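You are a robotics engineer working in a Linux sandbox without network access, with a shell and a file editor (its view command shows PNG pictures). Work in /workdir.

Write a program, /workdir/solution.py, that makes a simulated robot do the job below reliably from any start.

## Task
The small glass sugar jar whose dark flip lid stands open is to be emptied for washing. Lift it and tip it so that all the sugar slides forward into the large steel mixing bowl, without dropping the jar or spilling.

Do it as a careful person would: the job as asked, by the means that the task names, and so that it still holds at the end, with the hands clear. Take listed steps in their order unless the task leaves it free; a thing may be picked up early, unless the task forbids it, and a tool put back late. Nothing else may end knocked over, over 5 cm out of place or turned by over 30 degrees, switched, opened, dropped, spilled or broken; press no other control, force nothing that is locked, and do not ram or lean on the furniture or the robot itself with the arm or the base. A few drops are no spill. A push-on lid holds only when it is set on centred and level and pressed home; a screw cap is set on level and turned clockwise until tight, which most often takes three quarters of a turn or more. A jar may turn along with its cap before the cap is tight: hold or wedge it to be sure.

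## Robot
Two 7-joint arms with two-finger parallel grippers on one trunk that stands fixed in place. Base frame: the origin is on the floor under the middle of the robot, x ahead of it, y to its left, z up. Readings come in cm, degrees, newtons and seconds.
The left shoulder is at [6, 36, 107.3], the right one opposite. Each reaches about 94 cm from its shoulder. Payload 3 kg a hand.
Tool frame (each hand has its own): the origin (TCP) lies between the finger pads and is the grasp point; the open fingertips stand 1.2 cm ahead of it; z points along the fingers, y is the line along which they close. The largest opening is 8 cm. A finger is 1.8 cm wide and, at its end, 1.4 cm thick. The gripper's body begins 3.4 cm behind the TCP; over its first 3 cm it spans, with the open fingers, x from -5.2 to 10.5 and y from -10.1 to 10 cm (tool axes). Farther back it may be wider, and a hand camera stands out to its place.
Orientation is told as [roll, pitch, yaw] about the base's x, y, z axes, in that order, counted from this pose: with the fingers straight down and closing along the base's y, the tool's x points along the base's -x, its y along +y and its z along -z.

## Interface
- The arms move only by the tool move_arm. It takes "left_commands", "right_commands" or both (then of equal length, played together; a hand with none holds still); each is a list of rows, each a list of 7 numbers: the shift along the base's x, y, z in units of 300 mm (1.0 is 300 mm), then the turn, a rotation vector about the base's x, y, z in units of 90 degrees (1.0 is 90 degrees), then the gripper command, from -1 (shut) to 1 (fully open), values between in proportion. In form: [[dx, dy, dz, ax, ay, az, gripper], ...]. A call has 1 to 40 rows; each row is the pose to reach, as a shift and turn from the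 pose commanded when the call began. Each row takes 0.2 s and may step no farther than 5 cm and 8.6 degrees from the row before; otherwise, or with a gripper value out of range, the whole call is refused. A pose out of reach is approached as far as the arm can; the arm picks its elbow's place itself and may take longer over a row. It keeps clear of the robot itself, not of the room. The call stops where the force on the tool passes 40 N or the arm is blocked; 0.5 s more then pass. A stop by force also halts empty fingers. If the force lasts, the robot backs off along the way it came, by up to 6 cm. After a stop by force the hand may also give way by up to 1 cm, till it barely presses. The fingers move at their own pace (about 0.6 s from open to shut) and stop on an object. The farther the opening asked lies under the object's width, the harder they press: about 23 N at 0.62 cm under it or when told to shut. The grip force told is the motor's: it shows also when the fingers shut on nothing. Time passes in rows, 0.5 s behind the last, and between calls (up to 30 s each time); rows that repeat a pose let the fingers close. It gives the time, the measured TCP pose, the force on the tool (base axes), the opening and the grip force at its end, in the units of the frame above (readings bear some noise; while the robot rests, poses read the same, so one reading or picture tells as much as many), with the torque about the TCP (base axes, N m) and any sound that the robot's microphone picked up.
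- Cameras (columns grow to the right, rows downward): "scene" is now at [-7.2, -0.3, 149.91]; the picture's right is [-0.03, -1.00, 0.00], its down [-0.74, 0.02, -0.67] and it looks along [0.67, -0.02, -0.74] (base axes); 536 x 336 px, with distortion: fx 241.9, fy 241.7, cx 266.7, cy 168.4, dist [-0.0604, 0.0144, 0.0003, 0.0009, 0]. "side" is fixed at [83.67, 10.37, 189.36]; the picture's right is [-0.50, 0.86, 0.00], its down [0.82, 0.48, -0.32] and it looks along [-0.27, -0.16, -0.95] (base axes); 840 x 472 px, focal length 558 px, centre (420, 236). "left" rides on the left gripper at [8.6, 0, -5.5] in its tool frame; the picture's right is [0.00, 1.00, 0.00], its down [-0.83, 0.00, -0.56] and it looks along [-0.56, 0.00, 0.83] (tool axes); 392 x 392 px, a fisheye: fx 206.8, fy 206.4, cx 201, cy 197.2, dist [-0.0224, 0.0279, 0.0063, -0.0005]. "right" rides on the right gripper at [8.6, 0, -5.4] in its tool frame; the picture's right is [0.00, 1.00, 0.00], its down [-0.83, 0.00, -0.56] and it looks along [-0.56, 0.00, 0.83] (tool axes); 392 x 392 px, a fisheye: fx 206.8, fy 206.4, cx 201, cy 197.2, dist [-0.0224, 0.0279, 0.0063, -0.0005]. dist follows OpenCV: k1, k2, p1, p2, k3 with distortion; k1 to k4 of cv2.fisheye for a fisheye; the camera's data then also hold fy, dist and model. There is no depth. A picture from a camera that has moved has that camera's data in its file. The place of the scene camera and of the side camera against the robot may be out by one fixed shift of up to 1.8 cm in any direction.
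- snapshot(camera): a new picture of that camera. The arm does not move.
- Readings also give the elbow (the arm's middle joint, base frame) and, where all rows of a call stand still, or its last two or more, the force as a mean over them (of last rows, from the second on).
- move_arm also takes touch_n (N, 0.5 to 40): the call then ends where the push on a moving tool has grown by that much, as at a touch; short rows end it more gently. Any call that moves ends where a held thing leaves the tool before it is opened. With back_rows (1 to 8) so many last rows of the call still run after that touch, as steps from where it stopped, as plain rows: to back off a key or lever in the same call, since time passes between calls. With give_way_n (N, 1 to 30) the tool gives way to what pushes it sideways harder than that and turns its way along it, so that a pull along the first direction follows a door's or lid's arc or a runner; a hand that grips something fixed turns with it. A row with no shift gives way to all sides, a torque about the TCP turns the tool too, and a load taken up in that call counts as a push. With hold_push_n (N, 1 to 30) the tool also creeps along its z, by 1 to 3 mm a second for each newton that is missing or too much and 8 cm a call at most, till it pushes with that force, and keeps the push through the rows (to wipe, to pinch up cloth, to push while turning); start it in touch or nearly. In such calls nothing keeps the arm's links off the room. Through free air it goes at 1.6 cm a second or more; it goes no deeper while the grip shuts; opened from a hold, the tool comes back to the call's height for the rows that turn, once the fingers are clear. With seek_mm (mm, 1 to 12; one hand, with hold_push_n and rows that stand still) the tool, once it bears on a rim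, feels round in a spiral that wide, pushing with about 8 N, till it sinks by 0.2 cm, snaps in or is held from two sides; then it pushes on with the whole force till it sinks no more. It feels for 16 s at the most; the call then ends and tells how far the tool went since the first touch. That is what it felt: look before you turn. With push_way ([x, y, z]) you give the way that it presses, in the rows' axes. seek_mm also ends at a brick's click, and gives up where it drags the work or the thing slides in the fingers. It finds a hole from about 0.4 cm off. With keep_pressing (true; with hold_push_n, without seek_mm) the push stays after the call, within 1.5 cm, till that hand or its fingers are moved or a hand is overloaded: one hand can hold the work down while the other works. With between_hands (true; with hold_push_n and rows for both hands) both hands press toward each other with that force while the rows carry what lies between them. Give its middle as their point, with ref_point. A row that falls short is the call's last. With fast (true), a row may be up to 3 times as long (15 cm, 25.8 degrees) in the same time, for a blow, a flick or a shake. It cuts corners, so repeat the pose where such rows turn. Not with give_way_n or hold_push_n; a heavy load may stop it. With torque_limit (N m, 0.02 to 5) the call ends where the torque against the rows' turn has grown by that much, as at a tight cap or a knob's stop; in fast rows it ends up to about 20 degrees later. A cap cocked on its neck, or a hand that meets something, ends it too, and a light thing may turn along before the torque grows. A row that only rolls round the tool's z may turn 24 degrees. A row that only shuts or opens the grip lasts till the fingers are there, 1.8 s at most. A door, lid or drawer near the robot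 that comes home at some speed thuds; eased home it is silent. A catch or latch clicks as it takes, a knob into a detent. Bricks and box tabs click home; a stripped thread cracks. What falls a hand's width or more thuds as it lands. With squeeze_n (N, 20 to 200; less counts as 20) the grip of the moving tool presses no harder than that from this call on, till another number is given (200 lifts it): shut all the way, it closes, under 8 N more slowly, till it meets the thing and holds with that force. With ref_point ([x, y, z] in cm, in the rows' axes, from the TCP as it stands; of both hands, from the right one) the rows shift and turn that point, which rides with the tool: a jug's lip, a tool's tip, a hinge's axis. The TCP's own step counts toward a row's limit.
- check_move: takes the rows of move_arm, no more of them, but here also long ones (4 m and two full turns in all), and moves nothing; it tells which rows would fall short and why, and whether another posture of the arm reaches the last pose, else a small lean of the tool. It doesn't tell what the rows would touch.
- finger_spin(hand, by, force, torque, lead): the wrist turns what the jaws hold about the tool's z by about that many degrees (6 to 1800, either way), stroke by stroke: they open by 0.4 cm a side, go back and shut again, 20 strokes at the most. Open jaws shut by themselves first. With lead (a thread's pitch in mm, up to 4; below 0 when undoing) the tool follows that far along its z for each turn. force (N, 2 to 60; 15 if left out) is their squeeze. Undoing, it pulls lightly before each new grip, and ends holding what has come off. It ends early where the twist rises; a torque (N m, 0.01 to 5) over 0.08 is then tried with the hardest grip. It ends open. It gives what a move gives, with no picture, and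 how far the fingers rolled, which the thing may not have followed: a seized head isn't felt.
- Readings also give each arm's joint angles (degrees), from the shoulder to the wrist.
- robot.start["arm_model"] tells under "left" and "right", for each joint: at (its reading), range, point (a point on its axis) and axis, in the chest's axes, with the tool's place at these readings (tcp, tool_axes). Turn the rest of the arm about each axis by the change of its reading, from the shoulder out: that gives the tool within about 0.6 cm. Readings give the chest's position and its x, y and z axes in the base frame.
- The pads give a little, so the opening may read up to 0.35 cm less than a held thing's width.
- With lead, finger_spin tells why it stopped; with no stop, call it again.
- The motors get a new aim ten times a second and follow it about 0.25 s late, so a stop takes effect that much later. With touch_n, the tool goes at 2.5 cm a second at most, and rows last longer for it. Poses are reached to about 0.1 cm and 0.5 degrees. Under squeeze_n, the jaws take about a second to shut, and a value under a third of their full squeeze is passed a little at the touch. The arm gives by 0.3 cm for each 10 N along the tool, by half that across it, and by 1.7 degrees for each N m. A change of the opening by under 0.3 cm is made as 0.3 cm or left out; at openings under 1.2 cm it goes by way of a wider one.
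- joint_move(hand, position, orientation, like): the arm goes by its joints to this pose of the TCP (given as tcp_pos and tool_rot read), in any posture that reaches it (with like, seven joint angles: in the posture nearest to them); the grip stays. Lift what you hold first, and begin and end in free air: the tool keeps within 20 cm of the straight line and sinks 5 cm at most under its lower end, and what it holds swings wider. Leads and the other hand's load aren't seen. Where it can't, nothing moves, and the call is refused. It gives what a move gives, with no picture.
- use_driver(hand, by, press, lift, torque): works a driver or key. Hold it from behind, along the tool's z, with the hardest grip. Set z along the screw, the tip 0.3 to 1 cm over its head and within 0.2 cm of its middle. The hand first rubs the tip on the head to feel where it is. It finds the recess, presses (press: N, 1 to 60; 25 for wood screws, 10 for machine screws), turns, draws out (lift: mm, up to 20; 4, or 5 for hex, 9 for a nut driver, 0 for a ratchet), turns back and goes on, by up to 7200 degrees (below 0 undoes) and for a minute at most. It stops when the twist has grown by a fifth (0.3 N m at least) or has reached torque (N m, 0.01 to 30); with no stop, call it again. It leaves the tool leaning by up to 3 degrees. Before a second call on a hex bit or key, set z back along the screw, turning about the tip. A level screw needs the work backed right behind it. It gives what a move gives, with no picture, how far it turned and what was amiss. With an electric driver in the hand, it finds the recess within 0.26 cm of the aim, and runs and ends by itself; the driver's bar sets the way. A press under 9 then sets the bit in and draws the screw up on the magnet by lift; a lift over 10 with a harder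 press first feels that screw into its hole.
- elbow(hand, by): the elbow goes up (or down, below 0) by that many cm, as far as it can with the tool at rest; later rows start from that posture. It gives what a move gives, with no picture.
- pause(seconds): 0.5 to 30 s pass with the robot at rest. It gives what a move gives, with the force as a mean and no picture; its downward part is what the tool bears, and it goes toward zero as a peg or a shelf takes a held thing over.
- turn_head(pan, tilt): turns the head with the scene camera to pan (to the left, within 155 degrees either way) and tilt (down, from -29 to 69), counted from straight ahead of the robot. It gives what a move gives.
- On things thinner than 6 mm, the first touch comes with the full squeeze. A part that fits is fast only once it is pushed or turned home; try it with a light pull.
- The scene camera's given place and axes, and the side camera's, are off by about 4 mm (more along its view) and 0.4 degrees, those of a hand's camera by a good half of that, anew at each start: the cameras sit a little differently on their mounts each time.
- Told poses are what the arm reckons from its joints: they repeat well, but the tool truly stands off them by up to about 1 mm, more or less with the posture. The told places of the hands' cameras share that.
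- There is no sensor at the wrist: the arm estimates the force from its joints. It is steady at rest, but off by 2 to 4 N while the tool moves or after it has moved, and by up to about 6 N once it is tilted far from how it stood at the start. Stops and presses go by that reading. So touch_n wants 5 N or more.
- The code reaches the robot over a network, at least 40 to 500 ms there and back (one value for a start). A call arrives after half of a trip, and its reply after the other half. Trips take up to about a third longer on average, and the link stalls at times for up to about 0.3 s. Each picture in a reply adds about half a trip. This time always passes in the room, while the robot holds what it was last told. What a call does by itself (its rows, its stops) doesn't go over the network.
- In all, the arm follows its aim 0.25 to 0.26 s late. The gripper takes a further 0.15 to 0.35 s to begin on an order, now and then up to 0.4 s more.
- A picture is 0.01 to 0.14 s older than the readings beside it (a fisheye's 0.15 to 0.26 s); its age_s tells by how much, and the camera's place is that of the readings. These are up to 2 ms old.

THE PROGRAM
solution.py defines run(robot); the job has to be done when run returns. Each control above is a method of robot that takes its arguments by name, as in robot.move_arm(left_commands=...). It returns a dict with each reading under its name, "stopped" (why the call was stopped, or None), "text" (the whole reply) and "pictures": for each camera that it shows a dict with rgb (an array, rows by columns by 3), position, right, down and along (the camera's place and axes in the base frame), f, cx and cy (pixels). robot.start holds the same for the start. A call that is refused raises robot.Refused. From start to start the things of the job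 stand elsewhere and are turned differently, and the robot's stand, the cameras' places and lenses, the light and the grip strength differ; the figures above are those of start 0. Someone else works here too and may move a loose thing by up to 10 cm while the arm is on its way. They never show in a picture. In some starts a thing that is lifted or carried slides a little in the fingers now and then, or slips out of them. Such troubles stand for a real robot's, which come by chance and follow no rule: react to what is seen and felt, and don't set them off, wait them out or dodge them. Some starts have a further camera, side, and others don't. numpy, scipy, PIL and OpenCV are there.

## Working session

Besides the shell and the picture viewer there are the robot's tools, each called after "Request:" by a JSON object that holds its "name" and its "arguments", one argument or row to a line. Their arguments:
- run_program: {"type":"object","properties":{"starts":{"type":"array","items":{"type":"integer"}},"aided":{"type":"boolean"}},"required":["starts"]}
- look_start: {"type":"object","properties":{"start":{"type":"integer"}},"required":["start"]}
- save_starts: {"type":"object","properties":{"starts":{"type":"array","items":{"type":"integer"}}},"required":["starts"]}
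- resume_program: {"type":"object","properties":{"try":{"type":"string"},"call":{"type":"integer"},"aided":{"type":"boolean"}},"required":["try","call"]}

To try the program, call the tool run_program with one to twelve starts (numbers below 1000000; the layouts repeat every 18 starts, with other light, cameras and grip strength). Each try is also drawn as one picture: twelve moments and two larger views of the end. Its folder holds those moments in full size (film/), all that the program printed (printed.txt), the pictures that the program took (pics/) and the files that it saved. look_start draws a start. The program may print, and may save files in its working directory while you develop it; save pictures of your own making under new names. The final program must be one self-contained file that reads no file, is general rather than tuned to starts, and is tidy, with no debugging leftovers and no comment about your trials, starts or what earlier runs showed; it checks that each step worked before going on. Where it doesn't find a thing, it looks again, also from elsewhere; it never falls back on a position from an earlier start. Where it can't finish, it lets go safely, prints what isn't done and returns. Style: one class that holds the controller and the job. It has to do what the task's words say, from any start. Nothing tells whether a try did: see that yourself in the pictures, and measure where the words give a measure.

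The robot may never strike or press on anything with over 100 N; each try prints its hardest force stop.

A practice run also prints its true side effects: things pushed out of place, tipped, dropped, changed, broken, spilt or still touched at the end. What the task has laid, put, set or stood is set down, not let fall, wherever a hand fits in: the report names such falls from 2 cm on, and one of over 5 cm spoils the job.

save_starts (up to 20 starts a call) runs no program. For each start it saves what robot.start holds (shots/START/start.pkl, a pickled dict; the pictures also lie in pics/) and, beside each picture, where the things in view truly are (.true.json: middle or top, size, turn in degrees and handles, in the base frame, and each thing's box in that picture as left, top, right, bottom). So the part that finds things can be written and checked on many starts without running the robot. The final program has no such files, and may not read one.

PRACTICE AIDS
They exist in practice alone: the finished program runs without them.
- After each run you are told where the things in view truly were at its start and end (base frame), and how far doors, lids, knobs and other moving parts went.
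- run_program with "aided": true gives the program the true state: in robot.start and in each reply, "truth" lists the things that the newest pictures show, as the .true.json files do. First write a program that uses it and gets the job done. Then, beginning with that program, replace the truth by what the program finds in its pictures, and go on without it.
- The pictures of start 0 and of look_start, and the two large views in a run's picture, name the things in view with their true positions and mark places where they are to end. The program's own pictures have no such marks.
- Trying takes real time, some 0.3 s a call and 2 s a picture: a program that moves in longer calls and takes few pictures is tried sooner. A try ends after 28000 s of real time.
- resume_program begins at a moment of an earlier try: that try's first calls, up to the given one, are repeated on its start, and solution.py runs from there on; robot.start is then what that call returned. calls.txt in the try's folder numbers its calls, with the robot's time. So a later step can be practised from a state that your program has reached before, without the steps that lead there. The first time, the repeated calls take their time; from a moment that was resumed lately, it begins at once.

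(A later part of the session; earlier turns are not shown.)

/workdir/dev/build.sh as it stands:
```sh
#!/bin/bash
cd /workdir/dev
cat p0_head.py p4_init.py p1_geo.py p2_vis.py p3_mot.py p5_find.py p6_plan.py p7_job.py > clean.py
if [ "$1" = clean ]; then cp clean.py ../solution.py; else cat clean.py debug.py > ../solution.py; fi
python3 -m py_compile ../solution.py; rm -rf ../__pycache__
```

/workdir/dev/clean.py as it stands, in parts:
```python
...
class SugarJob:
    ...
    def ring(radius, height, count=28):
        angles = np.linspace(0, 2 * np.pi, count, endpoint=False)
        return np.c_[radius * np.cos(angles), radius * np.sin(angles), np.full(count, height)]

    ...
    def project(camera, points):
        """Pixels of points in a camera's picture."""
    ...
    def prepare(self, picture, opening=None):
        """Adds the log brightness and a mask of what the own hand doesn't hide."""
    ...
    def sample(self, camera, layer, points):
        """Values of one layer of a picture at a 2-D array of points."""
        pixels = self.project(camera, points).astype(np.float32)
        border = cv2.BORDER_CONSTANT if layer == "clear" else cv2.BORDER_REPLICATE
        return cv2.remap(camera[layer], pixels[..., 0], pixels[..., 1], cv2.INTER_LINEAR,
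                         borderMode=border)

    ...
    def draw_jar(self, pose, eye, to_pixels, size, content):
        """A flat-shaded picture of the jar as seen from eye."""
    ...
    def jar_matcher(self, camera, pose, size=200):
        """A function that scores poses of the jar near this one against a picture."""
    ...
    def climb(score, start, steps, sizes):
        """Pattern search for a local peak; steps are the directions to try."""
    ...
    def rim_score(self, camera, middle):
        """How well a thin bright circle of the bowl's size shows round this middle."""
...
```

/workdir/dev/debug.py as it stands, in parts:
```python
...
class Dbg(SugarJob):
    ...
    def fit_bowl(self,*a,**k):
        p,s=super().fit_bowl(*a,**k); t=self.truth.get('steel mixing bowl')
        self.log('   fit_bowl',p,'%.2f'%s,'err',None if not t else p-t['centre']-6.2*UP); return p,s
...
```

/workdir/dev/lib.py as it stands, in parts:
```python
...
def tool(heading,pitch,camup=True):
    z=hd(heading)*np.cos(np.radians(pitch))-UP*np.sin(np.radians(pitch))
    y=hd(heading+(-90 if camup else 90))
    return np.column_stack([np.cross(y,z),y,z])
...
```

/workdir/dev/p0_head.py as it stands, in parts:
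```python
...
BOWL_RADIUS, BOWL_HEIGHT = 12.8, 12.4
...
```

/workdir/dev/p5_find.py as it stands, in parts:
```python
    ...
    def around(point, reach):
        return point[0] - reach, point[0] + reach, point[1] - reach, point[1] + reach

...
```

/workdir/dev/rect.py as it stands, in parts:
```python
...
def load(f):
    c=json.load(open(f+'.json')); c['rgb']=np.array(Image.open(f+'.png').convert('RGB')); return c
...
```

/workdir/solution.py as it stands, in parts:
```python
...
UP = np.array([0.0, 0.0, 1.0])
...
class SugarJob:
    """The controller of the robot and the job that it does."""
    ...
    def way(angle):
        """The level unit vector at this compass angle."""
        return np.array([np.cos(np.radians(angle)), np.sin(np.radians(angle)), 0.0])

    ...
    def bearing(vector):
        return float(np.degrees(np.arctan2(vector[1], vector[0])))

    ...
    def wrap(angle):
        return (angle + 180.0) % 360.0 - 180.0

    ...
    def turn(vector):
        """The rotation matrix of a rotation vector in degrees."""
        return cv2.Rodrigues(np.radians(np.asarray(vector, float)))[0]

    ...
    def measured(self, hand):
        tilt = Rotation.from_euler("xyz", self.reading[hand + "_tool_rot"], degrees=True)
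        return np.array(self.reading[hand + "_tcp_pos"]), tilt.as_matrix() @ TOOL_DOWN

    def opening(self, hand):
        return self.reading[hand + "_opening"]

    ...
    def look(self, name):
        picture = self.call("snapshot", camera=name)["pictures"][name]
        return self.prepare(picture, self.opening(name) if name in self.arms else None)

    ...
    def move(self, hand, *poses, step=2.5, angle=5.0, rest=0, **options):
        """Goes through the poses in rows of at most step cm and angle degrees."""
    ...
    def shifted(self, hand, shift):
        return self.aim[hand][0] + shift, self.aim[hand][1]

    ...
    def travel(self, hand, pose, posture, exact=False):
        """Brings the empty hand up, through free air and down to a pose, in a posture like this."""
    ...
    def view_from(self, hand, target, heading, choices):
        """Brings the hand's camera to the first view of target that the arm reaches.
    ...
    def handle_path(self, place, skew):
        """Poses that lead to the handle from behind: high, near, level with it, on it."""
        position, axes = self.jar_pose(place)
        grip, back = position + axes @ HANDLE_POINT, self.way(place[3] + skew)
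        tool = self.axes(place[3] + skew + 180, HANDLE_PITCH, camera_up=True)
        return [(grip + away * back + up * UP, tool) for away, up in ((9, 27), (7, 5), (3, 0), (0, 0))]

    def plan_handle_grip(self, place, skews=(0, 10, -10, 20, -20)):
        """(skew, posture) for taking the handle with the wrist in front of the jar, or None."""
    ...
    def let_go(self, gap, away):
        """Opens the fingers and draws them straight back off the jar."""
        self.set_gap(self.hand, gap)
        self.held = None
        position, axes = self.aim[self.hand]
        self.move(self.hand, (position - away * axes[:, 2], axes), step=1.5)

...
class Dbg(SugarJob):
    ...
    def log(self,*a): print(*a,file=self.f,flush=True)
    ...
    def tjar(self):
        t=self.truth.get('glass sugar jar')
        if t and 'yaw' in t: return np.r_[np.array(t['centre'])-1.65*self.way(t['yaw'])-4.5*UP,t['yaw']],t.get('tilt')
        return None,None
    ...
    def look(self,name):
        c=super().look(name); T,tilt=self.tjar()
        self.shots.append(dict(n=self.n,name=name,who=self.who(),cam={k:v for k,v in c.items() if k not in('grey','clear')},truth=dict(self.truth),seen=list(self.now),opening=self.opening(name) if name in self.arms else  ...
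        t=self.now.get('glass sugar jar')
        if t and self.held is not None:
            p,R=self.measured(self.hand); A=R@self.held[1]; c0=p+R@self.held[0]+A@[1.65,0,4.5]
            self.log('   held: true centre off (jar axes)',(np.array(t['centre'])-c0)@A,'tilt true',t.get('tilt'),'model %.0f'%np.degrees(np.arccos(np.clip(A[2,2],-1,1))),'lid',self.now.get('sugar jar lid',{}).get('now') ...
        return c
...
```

View /tmp/m.png

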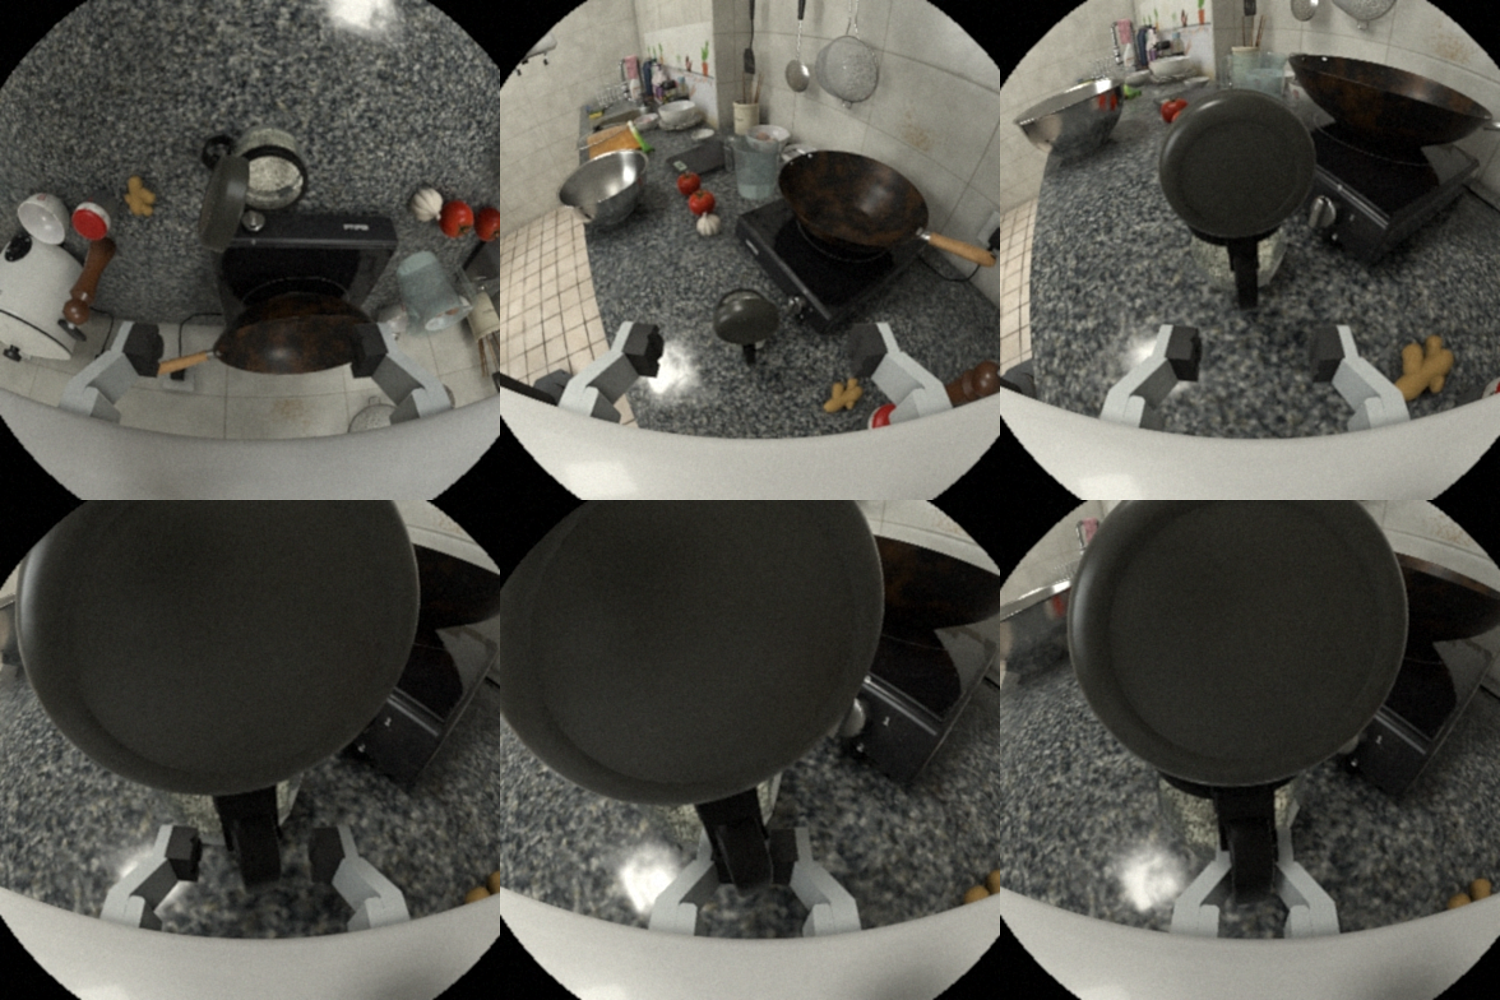

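```bash
cd /workdir/dev; cat > x_grip.py <<'E'

def run(robot):
    global HANDLE_POINT
    J=Dbg(robot); h='right'
    try:
        J.counter=80.0
        J.jar,_=J.tjar(); J.bowl=np.array(J.truth['steel mixing bowl']['centre'])+6.2*UP
        # level side view of the handle
        plan=J.plan_handle_grip(J.jar)
        J.gap[h]=4.5
        J.travel(h,J.handle_path(J.jar,plan[0])[0],plan[1],exact=True)
        J.move(h,J.handle_path(J.jar,plan[0])[1])
        def state(tag):
            SugarJob.look(J,h)
            t=J.truth['glass sugar jar']; p,R=J.measured(h)
            A=J.turn(UP*J.bearing(-R[:,2]))
            J.log('  ##',tag,'open',J.opening(h),'N',J.reading[h+'_finger_force'],'centre-tcp',(np.array(t['centre'])-p)@A,'dyaw %.0f'%J.wrap(t['yaw']-J.bearing(-R[:,2])),'tilt',t['tilt'],'lid',J.truth['sugar jar lid'].get('now'))
        for r,z in ((7.2,7.0),(7.6,6.6),(6.8,7.2),(7.2,7.6),(7.2,6.4),(7.8,5.2),(7.7,7.3),(6.8,6.6),(6.4,7.2)):
            SugarJob.look(J,h); J.jar,_=J.tjar(); J.jar[2]=80
            HANDLE_POINT=np.array([r,0,z])
            _,_,entry,grip=J.handle_path(J.jar,0)
            J.move(h,entry,step=1.5); J.move(h,grip,step=0.5,touch_n=10)
            state(('at',r,z))
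            J.gap[h]=0; J.move(h,J.aim[h],rest=5,squeeze_n=20)
            state('shut')
            if J.opening(h)>0.8:
                J.move(h,J.shifted(h,4*UP),step=0.8,rest=3); state('lift')
                if J.opening(h)>0.8 and J.truth['glass sugar jar']['tilt']<6:
                    J.move(h,J.shifted(h,4*UP),J.shifted(h,0*UP),J.shifted(h,4*UP),J.shifted(h,0*UP),step=4.9,rest=3); state('shake')
                J.move(h,(grip[0]+0.7*UP,grip[1]),step=0.8); J.move(h,(grip[0]-0.3*UP,grip[1]),step=0.3,touch_n=6)
            J.let_go(4.5,4)
    except Exception: J.log(traceback.format_exc()); raise
    finally: pickle.dump(J.shots,open('shots.pkl','wb'))
E
./build.sh; cat x_grip.py >> ../solution.py; python3 - <<'E'
import pickle
for k in (0,1,2):
    s=pickle.load(open(f'/workdir/shots/{k}/start.pkl','rb')); print([x for x in s.keys()]) if k==0 else None; print(s['text'][:300])
E
```

```text
['stopped', 'text', 't', 'left_tcp_pos', 'left_tool_rot', 'left_wrist_force', 'left_torque', 'left_opening', 'left_finger_force', 'left_joint angles', 'left_elbow', 'right_tcp_pos', 'right_tool_rot', 'right_wrist_force', 'right_torque', 'right_opening', 'right_finger_force', 'right_joint angles', 'right_elbow', 'chest position', 'chest axes', 'head pan, tilt', 'pictures', 'arm_model']
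t: 0.0
left_tcp_pos: [52.78, 26.63, 128.68]
left_tool_rot: [0.0, 0.1, 0.0]
left_wrist_force: [0.0, 0.0, 0.0]
left_torque: [0.0, 0.0, 0.0]
left_opening: 8.0
left_finger_force: 0.1
left_joint angles: [6.0, -13.2, 4.5, 101.4, 1.0, 91.9, 10.4]
left_elbow: [6.69, 35.3, 139.89]
right_tcp_pos: [45.66, -16.
t: 0.0
left_tcp_pos: [58.12, 17.42, 125.19]
left_tool_rot: [0.0, 0.0, -0.1]
left_wrist_force: [0.0, 0.0, 0.0]
left_torque: [0.0, 0.0, 0.0]
left_opening: 8.0
left_finger_force: 0.1
left_joint angles: [14.4, -0.7, 5.1, 92.7, 0.1, 88.0, 19.5]
left_elbow: [13.39, 33.31, 139.02]
right_tcp_pos: [55.85, -2
t: 0.0
left_tcp_pos: [51.15, 13.22, 123.11]
left_tool_rot: [0.0, 0.0, 0.0]
left_wrist_force: [0.0, 0.0, 0.0]
left_torque: [0.0, 0.0, 0.0]
left_opening: 8.0
left_finger_force: 0.0
left_joint angles: [21.0, -9.9, 5.2, 106.2, 0.9, 83.7, 26.0]
left_elbow: [8.19, 34.39, 139.8]
right_tcp_pos: [45.89, -27.
```

Request:
{"name": "run_program", "arguments": {
  "starts": [1],
  "aided": true
}}

```text
start 1: the program ran to its end; ended at 159 s after 111 calls; force stops 0; side effects: sugar jar tipped; spilled 25 ml or g; something was spilt; picture: runs/007_start1/film.png
truly, at the start (base frame, cm): glass sugar jar middle [82.7, -21.6, 84.5], turned -133.0 degrees; steel mixing bowl middle [68.9, 12.0, 86.2], turned 87.0 degrees; sugar jar lid middle [80.2, -24.3, 92.9], turned to 85.0 degrees (shut 0.0, open 85.0)
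truly, at the end (base frame, cm): glass sugar jar middle [77.1, -27.2, 85.9], turned -15.0 degrees; steel mixing bowl middle [68.9, 12.0, 86.2], turned 87.0 degrees; sugar jar lid middle [83.8, -22.1, 87.6], turned to 66.8 degrees (shut 0.0, open 85.0); induction plate heat dial middle [91.4, -36.0, 83.7], turned to 210.0 degrees (shut 210.0, open 0.0); ginger root middle [88.5, -53.0, 81.1], turned -10.0 degrees; garlic bulb middle [88.5, -8.5, 82.6], turned -70.0 degrees; dial middle [90.0, -61.0, 84.8], turned to 0.0 degrees (shut 0.0, open 355.0); kitchen timer middle [90.0, -61.0, 81.7], turned -100.0 degrees; tomato middle [90.2, -1.2, 82.6]; induction plate middle [109.0, -28.0, 83.2], turned -90.0 degrees; wok middle [111.7, -32.8, 93.1], turned -82.0 degrees; pepper mill's head middle [100.0, -65.0, 94.7], turned to 0.0 degrees (shut 0.0, open 360.0); pepper mill middle [100.0, -65.0, 86.1], turned -90.0 degrees; small sauce bowl middle [89.5, -72.0, 82.5], turned -120.0 degrees
truly, parts that move: sugar jar lid turns from 0 (shut) to 85 (open) degrees: 85 at the start, 60.3 to 85 on the way, 66.8 at the end; induction plate heat dial turns from 210 (shut) to 0 (open) degrees: 210 at the start, 210 to 210 on the way, 210 at the end; dial turns from 0 (shut) to 355 (open) degrees: 0 at the start, 0 to 0 on the way, 0 at the end; pepper mill's head turns from 0 (shut) to 360 (open) degrees: 0 at the start, 0 to 0 on the way, 0 at the end; kitchen scale tare button slides from 0 (shut) to 2 (open) mm: -0 at the start, -0 to -0 on the way, -0 at the end
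```

```bash
cd /workdir; grep "##\|STOP" runs/007_start1/log.txt | cut -c1-230
```

```text
  ## ('at', 7.2, 7.0) open 4.5 N 0.1 centre-tcp [-5.5  0.  -2.5] dyaw -0 tilt 0 lid 85.0
  ## shut open 1.86 N 17.3 centre-tcp [-5.5  0.  -2.5] dyaw -0 tilt 0 lid 85.0
  ## lift open 1.86 N 20.9 centre-tcp [-3.5  0.1 -4.5] dyaw 0 tilt 31 lid 85.0
13 20.8 move_ r _run_code<_run_module_as_main [ 78.9 -25.7  87.4] F [0.7, -1.4, -0.5] o 1.86 21.4 q [ 11  42 -13 102 123  58  37] STOP stopped in row 4 (right hand): the force on the tool changed by as much as was asked; the comma
  ## ('at', 7.6, 6.6) open 4.46 N 0.1 centre-tcp [-5.9  0.  -2.1] dyaw 0 tilt 0 lid 69.5
  ## shut open 1.35 N 20.6 centre-tcp [-5.9  0.  -2.2] dyaw 0 tilt 0 lid 69.5
  ## lift open 1.35 N 21.0 centre-tcp [-5.4  0.  -3.1] dyaw -0 tilt 11 lid 69.5
25 37.7 move_ r _run_code<_run_module_as_main [ 78.7 -25.9  86.7] F [0.5, 0.4, 0.1] o 1.35 20.8 q [ 11  43 -12 102 123  59  36] STOP stopped in row 4 (right hand): the force on the tool changed by as much as was asked; the command
  ## ('at', 6.8, 7.2) open 4.45 N 0.0 centre-tcp [-5.1  0.  -2.7] dyaw -0 tilt 0 lid 69.2
  ## shut open 1.86 N 17.9 centre-tcp [-5.1  0.  -2.7] dyaw 0 tilt 0 lid 69.2
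  ## lift open 1.88 N 18.1 centre-tcp [-3.4  0.  -3.9] dyaw -0 tilt 24 lid 80.1
37 54.0 move_ r _run_code<_run_module_as_main [ 79.3 -25.4  87.5] F [-0.2, -0.5, -0.8] o 1.86 17.1 q [ 12  43 -13 101 122  57  37] STOP stopped in row 4 (right hand): the force on the tool changed by as much as was asked; the comm
  ## ('at', 7.2, 7.6) open 4.46 N 0.0 centre-tcp [-5.5  0.  -3.1] dyaw -0 tilt 0 lid 60.3
  ## shut open 1.88 N 17.5 centre-tcp [-5.5  0.  -3.1] dyaw 0 tilt 0 lid 60.3
  ## lift open 1.88 N 22.5 centre-tcp [-2.9 -0.  -4.3] dyaw 0 tilt 32 lid 85.0
  ## ('at', 7.2, 6.4) open 4.48 N 0.2 centre-tcp [-5.5  0.1 -1.9] dyaw -0 tilt 0 lid 67.4
  ## shut open 1.35 N 20.5 centre-tcp [-5.5  0.  -1.9] dyaw -0 tilt 0 lid 67.4
  ## lift open 1.35 N 20.6 centre-tcp [-5.2  0.2 -2.6] dyaw -2 tilt 7 lid 67.3
61 88.4 move_ r _run_code<_run_module_as_main [ 79.  -25.9  86.4] F [0.3, -0.6, 1.0] o 1.35 20.8 q [ 11  44 -12 101 123  59  36] STOP stopped in row 4 (right hand): the force on the tool changed by as much as was asked; the comman
  ## ('at', 7.8, 5.2) open 4.54 N 0.0 centre-tcp [-6.1  0.1 -0.6] dyaw 0 tilt 0 lid 67.2
  ## shut open 1.35 N 21.1 centre-tcp [-6.2  0.  -0.7] dyaw -0 tilt 0 lid 67.2
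  ## lift open 1.35 N 20.3 centre-tcp [-5.5  0.  -3. ] dyaw -0 tilt 25 lid 66.5
73 105.9 move_ r _run_code<_run_module_as_main [ 78.4 -26.3  85.2] F [-0.7, -0.1, -2.4] o 1.35 20.6 q [ 10  44 -12 102 124  58  35] STOP stopped in row 4 (right hand): the force on the tool changed by as much as was asked; the com
  ## ('at', 7.7, 7.3) open 4.45 N 0.1 centre-tcp [-6.  -0.  -2.8] dyaw -0 tilt 0 lid 66.5
  ## shut open 1.86 N 16.4 centre-tcp [-6.  -0.  -2.8] dyaw -0 tilt 0 lid 66.5
  ## lift open 1.86 N 21.3 centre-tcp [-2.8  0.  -4.5] dyaw -0 tilt 41 lid 85.0
85 122.9 move_ r _run_code<_run_module_as_main [ 78.6 -26.6  89.4] F [-0.7, 0.3, 0.0] o 1.35 18.4 q [ 10  40 -13 104 123  58  36] STOP stopped in row 3 (right hand): the force on the tool changed by as much as was asked; the comma
  ## ('at', 6.8, 6.6) open 4.45 N 0.1 centre-tcp [-4.  -0.3 -2. ] dyaw 1 tilt 0 lid 84.7
  ## shut open 1.86 N 17.0 centre-tcp [-4.1 -0.1 -2. ] dyaw 2 tilt 0 lid 85.0
  ## lift open 1.86 N 17.4 centre-tcp [-3.2 -0.1 -3. ] dyaw 2 tilt 14 lid 85.0
97 139.7 move_ r _run_code<_run_module_as_main [ 73.2 -30.9  86.8] F [0.1, 0.7, -0.1] o 1.86 17.0 q [  8  36 -14 115 125  62  30] STOP stopped in row 4 (right hand): the force on the tool changed by as much as was asked; the comma
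  ## ('at', 6.4, 7.2) open 4.46 N 0.0 centre-tcp [-4.8 -0.  -2.6] dyaw -0 tilt 0 lid 75.4
  ## shut open 2.03 N 17.4 centre-tcp [-4.8 -0.  -2.6] dyaw 1 tilt 0 lid 75.4
  ## lift open 2.03 N 21.2 centre-tcp [-1.   0.  -4.2] dyaw -0 tilt 52 lid 75.2
108 154.9 move_ r _run_code<_run_module_as_main [ 72.3 -30.6  90.4] F [1.1, -0.2, -0.9] o 1.35 20.8 q [  8  29 -12 120 128  58  29] STOP stopped in row 4 (right hand): the held thing left the tool; the commanded pose is now the me
109 156.2 move_ r _run_code<_run_module_as_main [ 72.2 -30.6  90.4] F [1.8, -0.2, -1.0] o 1.35 20.5 q [  8  29 -12 120 128  58  29] STOP stopped in row 3 (right hand): the force on the tool changed by as much as was asked; the com
```

```bash
cd /workdir/dev; cat > x_grip.py <<'E'

def run(robot):
    global HANDLE_POINT
    J=Dbg(robot); h='right'
    try:
        J.counter=80.0
        J.jar,_=J.tjar(); J.bowl=np.array(J.truth['steel mixing bowl']['centre'])+6.2*UP
        tgt=J.jar[:3]+5*J.way(J.jar[3])+5.5*UP
        J.view_from(h,tgt,J.jar[3]+90,((46,10,18),))
        plan=J.plan_handle_grip(J.jar)
        J.gap[h]=4.0
        J.travel(h,J.handle_path(J.jar,plan[0])[0],plan[1],exact=True)
        J.move(h,J.handle_path(J.jar,plan[0])[1])
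        def state(tag):
            J.look(h)
            t=J.truth['glass sugar jar']; p,R=J.measured(h)
            A=J.turn(UP*J.bearing(-R[:,2]))
            J.log('  ##',tag,'open',J.opening(h),'N',J.reading[h+'_finger_force'],'centre-tcp',(np.array(t['centre'])-p)@A,'dyaw %.0f'%J.wrap(t['yaw']-J.bearing(-R[:,2])),'tilt',t['tilt'],'lid',J.truth['sugar jar lid'].get('now'))
        for r,z in ((5.8,5.4),(5.4,5.4),(5.0,5.2),(5.6,4.8),(6.2,5.4),(7.2,6.2),(7.0,5.8),(6.7,5.6),(5.6,5.9)):
            SugarJob.look(J,h); J.jar,_=J.tjar(); J.jar[2]=80
            HANDLE_POINT=np.array([r,0,z])
            _,_,entry,grip=J.handle_path(J.jar,0)
            J.move(h,entry,step=1.5); J.move(h,grip,step=0.5,touch_n=10)
            state(('at',r,z))
            J.gap[h]=0; J.move(h,J.aim[h],rest=7,squeeze_n=20)
            state('shut')
            if 0.8<J.opening(h)<1.6:
                J.move(h,J.shifted(h,4*UP),step=0.8,rest=3); state('lift')
                if J.opening(h)>0.8 and J.truth['glass sugar jar']['tilt']<9:
                    J.move(h,J.shifted(h,4*UP),J.shifted(h,0*UP),J.shifted(h,4*UP),J.shifted(h,0*UP),step=4.9,rest=3); state('shake')
                J.move(h,(grip[0]+0.0*UP,grip[1]),step=0.5)
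            J.let_go(4.0,5)
    except Exception: J.log(traceback.format_exc()); raise
    finally: pickle.dump(J.shots,open('shots.pkl','wb'))
E
./build.sh; cat x_grip.py >> ../solution.py
```

```text
(no output)
```

Request:
{"name": "run_program", "arguments": {
  "starts": [1],
  "aided": true
}}

```text
start 1: the program ran to its end; ended at 179 s after 117 calls; force stops 1, the hardest at 49 N; side effects: none; picture: runs/008_start1/film.png
truly, at the start (base frame, cm): glass sugar jar middle [82.7, -21.6, 84.5], turned -133.0 degrees; steel mixing bowl middle [68.9, 12.0, 86.2], turned 87.0 degrees; sugar jar lid middle [80.2, -24.3, 92.9], turned to 85.0 degrees (shut 0.0, open 85.0)
truly, at the end (base frame, cm): glass sugar jar middle [78.8, -26.5, 84.5], turned -132.0 degrees; steel mixing bowl middle [68.9, 12.0, 86.2], turned 87.0 degrees; sugar jar lid middle [79.5, -25.6, 89.6], turned to 0.9 degrees (shut 0.0, open 85.0); induction plate heat dial middle [91.4, -36.0, 83.7], turned to 210.0 degrees (shut 210.0, open 0.0); garlic bulb middle [88.5, -8.5, 82.6], turned -70.0 degrees; ginger root middle [88.5, -53.0, 81.1], turned -10.0 degrees; tomato middle [90.2, -1.2, 82.6]; induction plate middle [109.0, -28.0, 83.2], turned -90.0 degrees; wok middle [111.7, -32.8, 93.1], turned -82.0 degrees; dial middle [90.0, -61.0, 84.8], turned to 0.0 degrees (shut 0.0, open 355.0); kitchen timer middle [90.0, -61.0, 81.7], turned -100.0 degrees; measuring jug middle [105.5, 0.5, 87.2], turned 110.0 degrees; tomato middle [90.6, 8.7, 82.6]; pepper mill's head middle [100.0, -65.0, 94.7], turned to 0.0 degrees (shut 0.0, open 360.0); pepper mill middle [100.0, -65.0, 86.1], turned -90.0 degrees; small sauce bowl middle [89.5, -72.0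, 82.5], turned -120.0 degrees
truly, parts that move: sugar jar lid turns from 0 (shut) to 85 (open) degrees: 85 at the start, 0.9 to 85 on the way, 0.9 at the end; induction plate heat dial turns from 210 (shut) to 0 (open) degrees: 210 at the start, 210 to 210 on the way, 210 at the end; kitchen scale tare button slides from 0 (shut) to 2 (open) mm: -0 at the start, -0 to -0 on the way, -0 at the end; top drawer slides from 0 (shut) to 475 (open) mm: 0 at the start, 0 to 0 on the way, 0 at the end; dial turns from 0 (shut) to 355 (open) degrees: 0 at the start, 0 to 0 on the way, 0 at the end; pepper mill's head turns from 0 (shut) to 360 (open) degrees: 0 at the start, 0 to 0 on the way, 0 at the end
```

```bash
cd /workdir; grep "##\|STOP" runs/008_start1/log.txt | cut -c1-200; ls runs/008_start1/pics | head -12
```

```text
  ## ('at', 5.8, 5.4) open 4.01 N 0.2 centre-tcp [-4.2  0.  -0.8] dyaw -0 tilt 0 lid 85.0
  ## shut open 1.35 N 20.9 centre-tcp [-4.2  0.  -0.9] dyaw -0 tilt 0 lid 85.0
  ## lift open 1.35 N 21.3 centre-tcp [-3.9  0.  -1.3] dyaw -0 tilt 10 lid 85.0
  ## ('at', 5.4, 5.4) open 4.05 N 0.1 centre-tcp [-3.8  0.  -0.9] dyaw -0 tilt 0 lid 85.0
  ## shut open 1.35 N 20.9 centre-tcp [-3.8 -0.  -0.9] dyaw -0 tilt 0 lid 85.0
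  ## lift open 1.35 N 20.9 centre-tcp [-3.8  0.  -1. ] dyaw -0 tilt 3 lid 85.0
  ## shake open 1.35 N 20.8 centre-tcp [-3.6  0.  -1.5] dyaw -0 tilt 11 lid 85.0
  ## ('at', 5.0, 5.2) open 4.05 N 0.1 centre-tcp [-3.3  0.  -0.7] dyaw 0 tilt 0 lid 85.0
  ## shut open 1.35 N 20.9 centre-tcp [-3.5 -0.  -0.8] dyaw 0 tilt 0 lid 85.0
  ## lift open 1.35 N 20.8 centre-tcp [-3.6  0.  -0.8] dyaw 0 tilt 1 lid 85.0
  ## shake open 1.35 N 20.9 centre-tcp [-3.5  0.  -1. ] dyaw 0 tilt 6 lid 85.0
  ## ('at', 5.6, 4.8) open 4.05 N 0.1 centre-tcp [-3.9 -0.  -0.3] dyaw 0 tilt 0 lid 85.0
  ## shut open 1.35 N 21.1 centre-tcp [-4.   0.  -0.3] dyaw 1 tilt 0 lid 85.0
  ## lift open 1.35 N 21.2 centre-tcp [-4.   0.  -0.3] dyaw 1 tilt 0 lid 85.0
  ## shake open 1.35 N 20.6 centre-tcp [-3.9 -0.  -0.5] dyaw 1 tilt 2 lid 85.0
  ## ('at', 6.2, 5.4) open 4.05 N 0.0 centre-tcp [-4.5 -0.  -0.9] dyaw 0 tilt 0 lid 85.0
  ## shut open 0.0 N 12.7 centre-tcp [-4.6  0.  -0.9] dyaw 1 tilt 0 lid 85.0
  ## ('at', 7.2, 6.2) open 4.01 N 0.0 centre-tcp [-5.5 -0.  -1.7] dyaw 0 tilt 0 lid 85.0
  ## shut open 1.35 N 21.8 centre-tcp [-5.5 -0.  -1.7] dyaw 0 tilt 0 lid 85.0
  ## lift open 1.35 N 20.6 centre-tcp [-5.4  0.1 -2.1] dyaw -1 tilt 4 lid 85.0
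  ## shake open 1.35 N 21.6 centre-tcp [-4.3  0.2 -3.9] dyaw -2 tilt 25 lid 76.8
  ## ('at', 7.0, 5.8) open 4.05 N 0.1 centre-tcp [-5.3 -0.  -1.3] dyaw 0 tilt 0 lid 77.2
  ## shut open 1.35 N 20.7 centre-tcp [-5.3 -0.  -1.3] dyaw 0 tilt 0 lid 77.2
  ## lift open 1.35 N 20.4 centre-tcp [-5.1  0.1 -1.9] dyaw -1 tilt 6 lid 77.2
  ## shake open 1.35 N 21.0 centre-tcp [-4.4 -0.1 -3.2] dyaw 1 tilt 21 lid 77.0
  ## ('at', 6.7, 5.6) open 4.05 N 0.0 centre-tcp [-5.  -0.  -1.1] dyaw 0 tilt 0 lid 77.1
  ## shut open 1.35 N 21.0 centre-tcp [-5.  -0.  -1.1] dyaw 1 tilt 0 lid 77.1
  ## lift open 1.35 N 20.5 centre-tcp [-4.9 -0.1 -1.8] dyaw 1 tilt 7 lid 77.1
  ## shake open 1.35 N 20.8 centre-tcp [-4.1 -0.3 -3.4] dyaw 4 tilt 25 lid 76.5
  ## ('at', 5.6, 5.9) open 4.05 N 0.1 centre-tcp [-4.  -0.1 -1.4] dyaw 0 tilt 0 lid 76.5
  ## shut open 1.35 N 21.0 centre-tcp [-4.  -0.  -1.4] dyaw 1 tilt 0 lid 76.5
  ## lift open 1.35 N 21.0 centre-tcp [-3.9  0.  -1.7] dyaw 1 tilt 5 lid 76.5
  ## shake open 1.35 N 20.1 centre-tcp [-2.6 -0.  -3.4] dyaw -0 tilt 44 lid 73.9
115 175.3 move_ r _run_code<_run_module_as_main [ 80.6 -25.8  89.6] F [-0.6, -1.1, 0.0] o 1.35 20.9 q [  6  43  -8  98 116  59  39] STOP stopped in row 7 (right hand): the force on the tool passed its
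000_left.json
000_left.png
000_right.json
000_right.png
000_scene.json
000_scene.png
000_side.json
000_side.png
004_right.json
004_right.png
010_right.json
010_right.png
```

```bash
cd /workdir/dev; cat > side.py <<'E'
import pickle,sys,numpy as np,cv2
from clean import *
S=pickle.load(open(sys.argv[1]+'/shots.pkl','rb')); s=S[0]
J=SugarJob.__new__(SugarJob)
cam=J.prepare(s['cam']); t=s['truth']['glass sugar jar']
ax=np.array(t['centre'])-1.65*J.way(t['yaw'])-4.5*UP
k=70
rs=np.arange(-5,9,1/k); zs=np.arange(11,-1,-1/k)
P=ax+rs[None,:,None]*J.way(t['yaw'])+zs[:,None,None]*UP
im=J.sample(cam,'rgb',P); im=np.ascontiguousarray((255*(im/255.)**0.55).astype(np.uint8)[...,::-1])
for r in range(-5,9):
    for z in range(0,11):
        cv2.circle(im,(int((r+5)*k),int((11-z)*k)),2,(0,255,255),-1)
    cv2.putText(im,str(r),(int((r+5)*k),im.shape[0]-5),0,0.5,(0,255,0),1)
for z in range(11): cv2.putText(im,str(z),(2,int((11-z)*k)),0,0.5,(0,255,0),1)
cv2.imwrite('/tmp/m.png',im)
E
python3 side.py ../runs/008_start1
```

```text
(no output)
```

View /tmp/m.png

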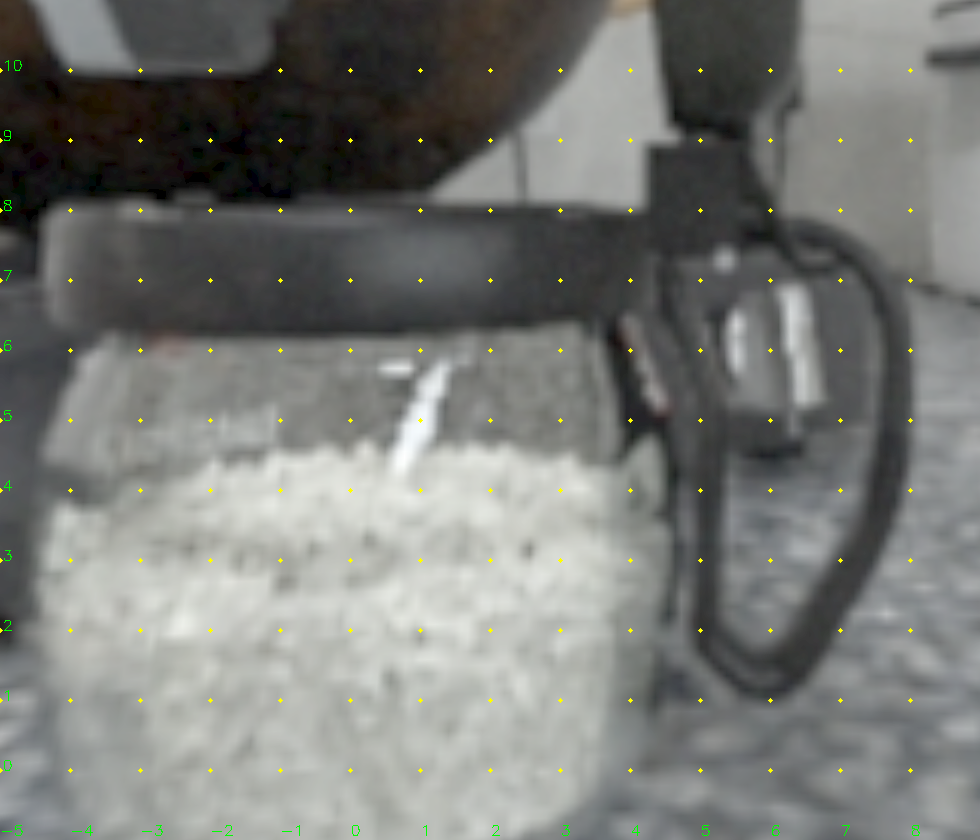

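```bash
cd /workdir/dev; cat > ov.py <<'E'
import pickle,sys,numpy as np,cv2
from clean import *
def load(run): return pickle.load(open(f'/workdir/runs/{run}/shots.pkl','rb'))
def job():
    import types
    st=pickle.load(open('/workdir/shots/0/start.pkl','rb'))
    return SugarJob(types.SimpleNamespace(start=st))
def tbowl(s): return np.array(s['truth']['steel mixing bowl']['centre'])+6.2*UP
def crop(J,cam,pts,size=400,draw=(),gam=0.8,pad=1.4):
    o=J.project(cam,pts); c=(o.min(0)+o.max(0))/2; z=size/(pad*np.ptp(o,axis=0).max())
    M=np.c_[np.eye(2)*z,size/2-z*c]
    im=cv2.warpAffine(cam['rgb'],M,(size,size),flags=cv2.INTER_CUBIC)[...,::-1]
    im=np.ascontiguousarray((255*(im/255.)**gam).astype(np.uint8))
    for P,col in draw:
        for u in J.project(cam,P)*z+size/2-z*c: cv2.circle(im,(int(u[0]),int(u[1])),1,col,-1)
    return im
def sheet(ims,cols,out='/tmp/m.png'):
    ims=list(ims)
    while len(ims)%cols: ims.append(np.zeros_like(ims[0]))
    cv2.imwrite(out,np.vstack([np.hstack(ims[i:i+cols]) for i in range(0,len(ims),cols)]))
def label(im,t): cv2.putText(im,t,(3,14),0,0.45,(0,255,255),1); return im
E
python3 - <<'E'
from ov import *
J=job(); ims=[]
for run,idx in (('006_start0',(0,1,2)),('006_start4',(0,1))):
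    S=load(run)
    for i in idx:
        s=S[i]; cam=J.prepare(s['cam'],s['opening']); b=tbowl(s)
        R=b+J.ring(12.8,0,24)
        print(s['name'],[round(J.rim_score(cam,b+dz*UP),2) for dz in (-0.8,-0.4,0,0.4)])
        ims.append(crop(J,cam,R,draw=[(R,(0,0,255))]))
sheet(ims,3)
E
```

```text
left [0.63, 0.62, 0.42, 0.2]
left [0.13, 0.22, 0.14, -0.03]
scene [-0.03, -0.03, -0.01, 0.03]
left [0.61, 0.62, 0.45, 0.2]
left [0.1, 0.32, 0.24, -0.01]
```

View /tmp/m.png

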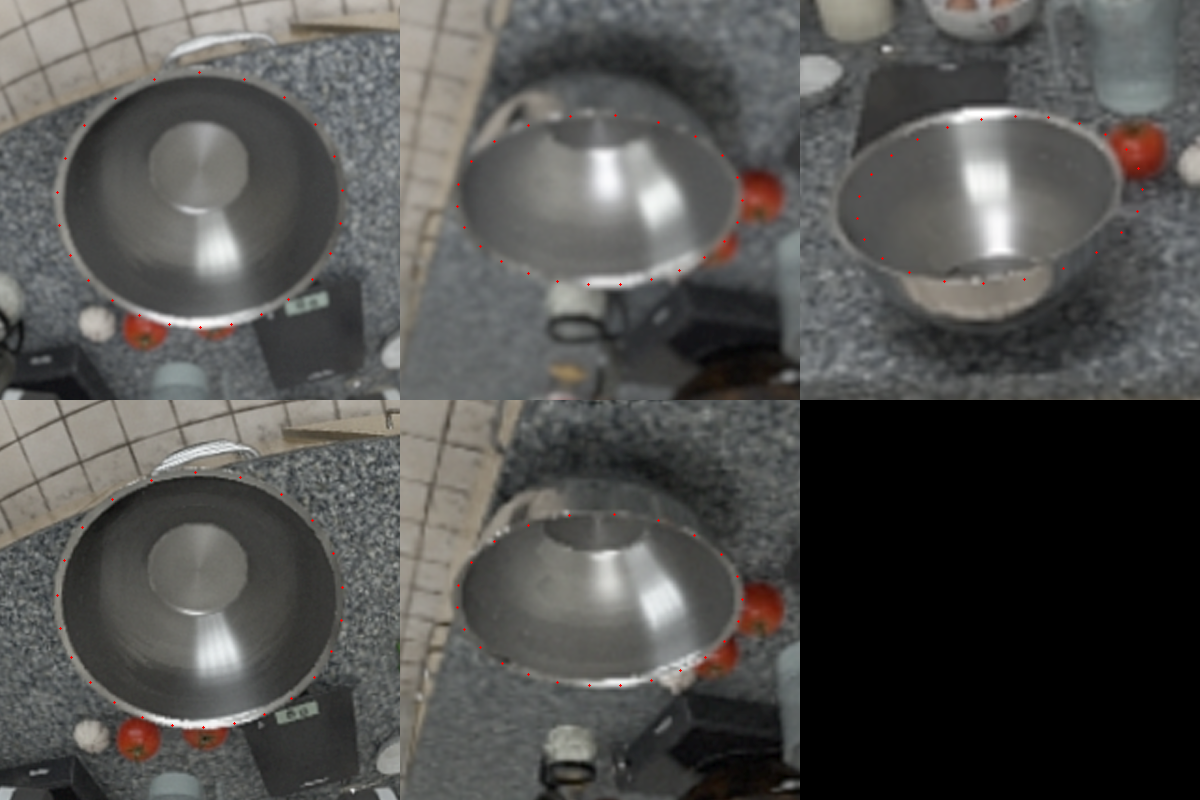

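```bash
cd /workdir/dev; python3 - <<'E'
from ov import *
J=job()
def rim_score(self,camera,middle,wmin=2.2,k=0.3):
    circle=self.project(camera,middle+self.ring(BOWL_RADIUS,0,120))
    along=np.roll(circle,-1,0)-np.roll(circle,1,0)
    out=along[:,::-1]*(1,-1)/np.linalg.norm(along,axis=1,keepdims=True)
    out*=np.sign(np.vdot(out,circle-circle.mean(0)))
    width=max(wmin,0.9*camera['f']/np.linalg.norm(middle-camera['position']))
    px=(circle+width*np.array([-1,0,1])[:,None,None]*out).astype(np.float32)
    inner,rim,outer=cv2.remap(camera['grey'],px[...,0],px[...,1],cv2.INTER_LINEAR,borderMode=cv2.BORDER_REPLICATE)
    seen=cv2.remap(camera['clear'],px[...,0],px[...,1],cv2.INTER_LINEAR).min(0)
    ridge=np.tanh((rim-outer)/k)+0.6*np.tanh((rim-inner)/k)
    return float((ridge*seen).sum()/max(seen.sum(),80)/1.6)
import types
for run,idx in (('006_start0',(0,1,2)),('006_start4',(0,1))):
    S=load(run)
    for i in idx:
        s=S[i]; cam=J.prepare(s['cam'],s['opening']); b=tbowl(s); J.counter=79.6
        out=[]
        for f in (None,(2.2,.3),(2.8,.3),(2.2,.15),(2.8,.15)):
            if f: J.rim_score=lambda c,m,f=f: rim_score(J,c,m,*f)
            elif 'rim_score' in J.__dict__: del J.rim_score
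            p,sc=J.fit_bowl([cam],J.around(b,14))
            rng=np.random.default_rng(0)
            fs=max(J.climb(lambda m:J.rim_score(cam,m),b-0.4*UP+rng.uniform(6,16)*J.way(rng.uniform(0,360)),np.eye(3)[:2],(0.4,0.15))[1] for _ in range(40))
            out.append('%.2f/%.2f (%.1f %.1f)'%(sc,fs,*(p-b)[:2]))
        print(s['name'],*out,sep=' | ')
E
```

```text
left | 0.64/0.13 (-0.2 0.2) | 0.66/0.17 (-0.2 0.2) | 0.66/0.17 (-0.2 0.2) | 0.70/0.23 (-0.0 0.3) | 0.70/0.23 (-0.0 0.3)
left | 0.31/0.13 (-0.4 -0.2) | 0.42/0.15 (-0.6 -0.2) | 0.42/0.15 (-0.6 -0.2) | 0.54/0.20 (-0.6 -0.2) | 0.54/0.20 (-0.6 -0.2)
scene | 0.48/0.13 (1.3 2.6) | 0.57/0.15 (1.0 2.4) | 0.58/0.18 (1.0 2.4) | 0.68/0.21 (1.0 2.4) | 0.70/0.24 (0.9 2.6)
left | 0.64/0.16 (-0.3 0.0) | 0.67/0.13 (-0.0 -0.2) | 0.67/0.13 (-0.0 -0.2) | 0.68/0.17 (-0.0 -0.2) | 0.68/0.17 (-0.0 -0.2)
left | 0.43/0.11 (-0.6 -0.2) | 0.54/0.14 (-0.6 -0.2) | 0.54/0.14 (-0.6 -0.2) | 0.64/0.19 (-0.6 -0.2) | 0.64/0.19 (-0.6 -0.2)
```

```bash
cd /workdir/dev; cat > t_held.py <<'E'
from ov import *
import time
J=job(); S=load('008_start1'); ims=[]
G=np.array([5.5,0,4.8])
np.set_printoptions(precision=1,suppress=True)
def pose_of(tool,p):
    A=J.turn(UP*J.bearing(-tool[1][:,2]))
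    ax=A@J.turn([p[4],p[2],p[3]])
    return tool[0]+A@[p[0],0,p[1]]-ax@G,ax
for s in S[1:]:
    if s['opening']>2 or s['opening']<1: continue
    cam=J.prepare(s['cam'],s['opening']); t=s['truth']['glass sugar jar']; tool=s['tool']
    t0=time.process_time()
    m=J.jar_matcher(cam,pose_of(tool,np.zeros(5)))
    p=np.zeros(5)
    steps=[(0.5,0,0,0,0),(0,0.5,0,0,0),(0,0,-5,0,0),(0,0,0,5,0),(0,0,0,0,3),(0.7,0,-5,0,0),(0,0,0,5,2)]
    for blur,sizes in ((3.0,(1.0,0.5)),(1.3,(0.3,0.15))):
        p,sc=J.climb(lambda q:m(pose_of(tool,q),blur),p,steps,sizes)
    P,A=pose_of(tool,p); c=P+A@[1.65,0,4.5]; B=J.turn(UP*J.bearing(-tool[1][:,2]))
    print(p,'%.2f'%sc,'centre err',(c-t['centre'])@B,'tilt',t['tilt'],'lid',s['truth']['sugar jar lid']['now'],'%.2fs'%(time.process_time()-t0))
    im=np.ascontiguousarray((255*(cam['rgb'][...,::-1]/255.)**0.55).astype(np.uint8))
    cv=J.draw_jar((P,A),cam['position'],lambda q:J.project(cam,q),(392,392),135)
    e=cv2.Canny(cv,20,40)>0; im[e&(cam['clear']>0)]=(0,0,255); ims.append(im)
sheet([ims[i] for i in (0,1,4,7,8,10,13,16)],4)
E
python3 t_held.py
```

```text
[-0.5  1.1  8.5 -3.2  2.1] 0.27 centre err [-0.2  0.2  2.2] tilt 0 lid 85.0 0.15s
[-0.8 -1.1 -6.5  0.2 -1.2] 0.38 centre err [-0.7 -0.1 -0.4] tilt 10 lid 85.0 0.14s
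[ 1.2  0.5 -5.  -5.  -3. ] 0.24 centre err [1.2 0.3 0.8] tilt 0 lid 85.0 0.07s
[-0.6 -0.2  8.  -8.  -5. ] 0.35 centre err [-0.6  0.5  1. ] tilt 3 lid 85.0 0.19s
[ 0.2  0.2 -8.2  2.  -1.9] 0.31 centre err [ 0.  -0.2  0.9] tilt 11 lid 85.0 0.13s
[-1.5 -1.1 13.  -1.  -1.5] 0.28 centre err [-1.8  0.1  0.2] tilt 0 lid 85.0 0.15s
[ -2.5  -0.2  29.  -10.   -6.4] 0.34 centre err [-2.4  0.7  2.1] tilt 1 lid 85.0 0.16s
[  0.   -0.5   1.  -13.   -0.9] 0.28 centre err [-0.3  0.9  0.3] tilt 6 lid 85.0 0.14s
[-0.7  1.  10.  -5.5  3.3] 0.31 centre err [-0.5  0.3  1.7] tilt 0 lid 85.0 0.14s
[ -0.7   0.2   7.  -10.   -0.4] 0.33 centre err [-0.5  0.7  0.7] tilt 0 lid 85.0 0.17s
[-0.6 -0.1  1.5 -2.2  0.4] 0.33 centre err [-0.5  0.2  0.3] tilt 2 lid 85.0 0.12s
[-2.4 -0.2 13.2 -8.5  1.4] 0.39 centre err [-0.7  0.6  2.1] tilt 0 lid 85.0 0.14s
[ 1.2 -0.3  0.  -7.5  1.9] 0.13 centre err [2.7 0.4 1.6] tilt 4 lid 85.0 0.13s
[-1.1 -1.  17.  -6.8  1.5] 0.30 centre err [-0.6  0.3  3.7] tilt 25 lid 76.8 0.18s
[-1.1  0.8  5.  -0.2  2.9] 0.33 centre err [0.4 0.1 2.1] tilt 0 lid 77.2 0.14s
[ 0.8 -0.1  2.5 -5.   1.5] 0.17 centre err [2.1 0.3 1.6] tilt 6 lid 77.2 0.12s
[-1.4 -1.1 18.2 -5.   3. ] 0.28 centre err [-0.7  0.4  3. ] tilt 21 lid 77.0 0.16s
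[-1.4  0.5  7.5 -7.8  3.8] 0.34 centre err [-0.2  0.6  1.8] tilt 0 lid 77.1 0.15s
[ 1.3 -0.1 -0.8 -3.5 -0.9] 0.16 centre err [2.3 0.3 1.4] tilt 7 lid 77.1 0.11s
[-1.2 -1.  17.5 -7.5  2.1] 0.22 centre err [-0.8  0.8  3.3] tilt 25 lid 76.5 0.12s
[-0.3  1.1  7.5 -5.   1.6] 0.25 centre err [-0.2  0.4  2.8] tilt 0 lid 76.5 0.13s
[ -2.3  -2.3  11.  -18.2  -0.6] 0.34 centre err [-2.   1.2 -0.2] tilt 5 lid 76.5 0.27s
[-0.4 -1.  15.  -8.5  2.5] 0.27 centre err [-1.6  0.6  3.1] tilt 44 lid 73.9 0.15s
```

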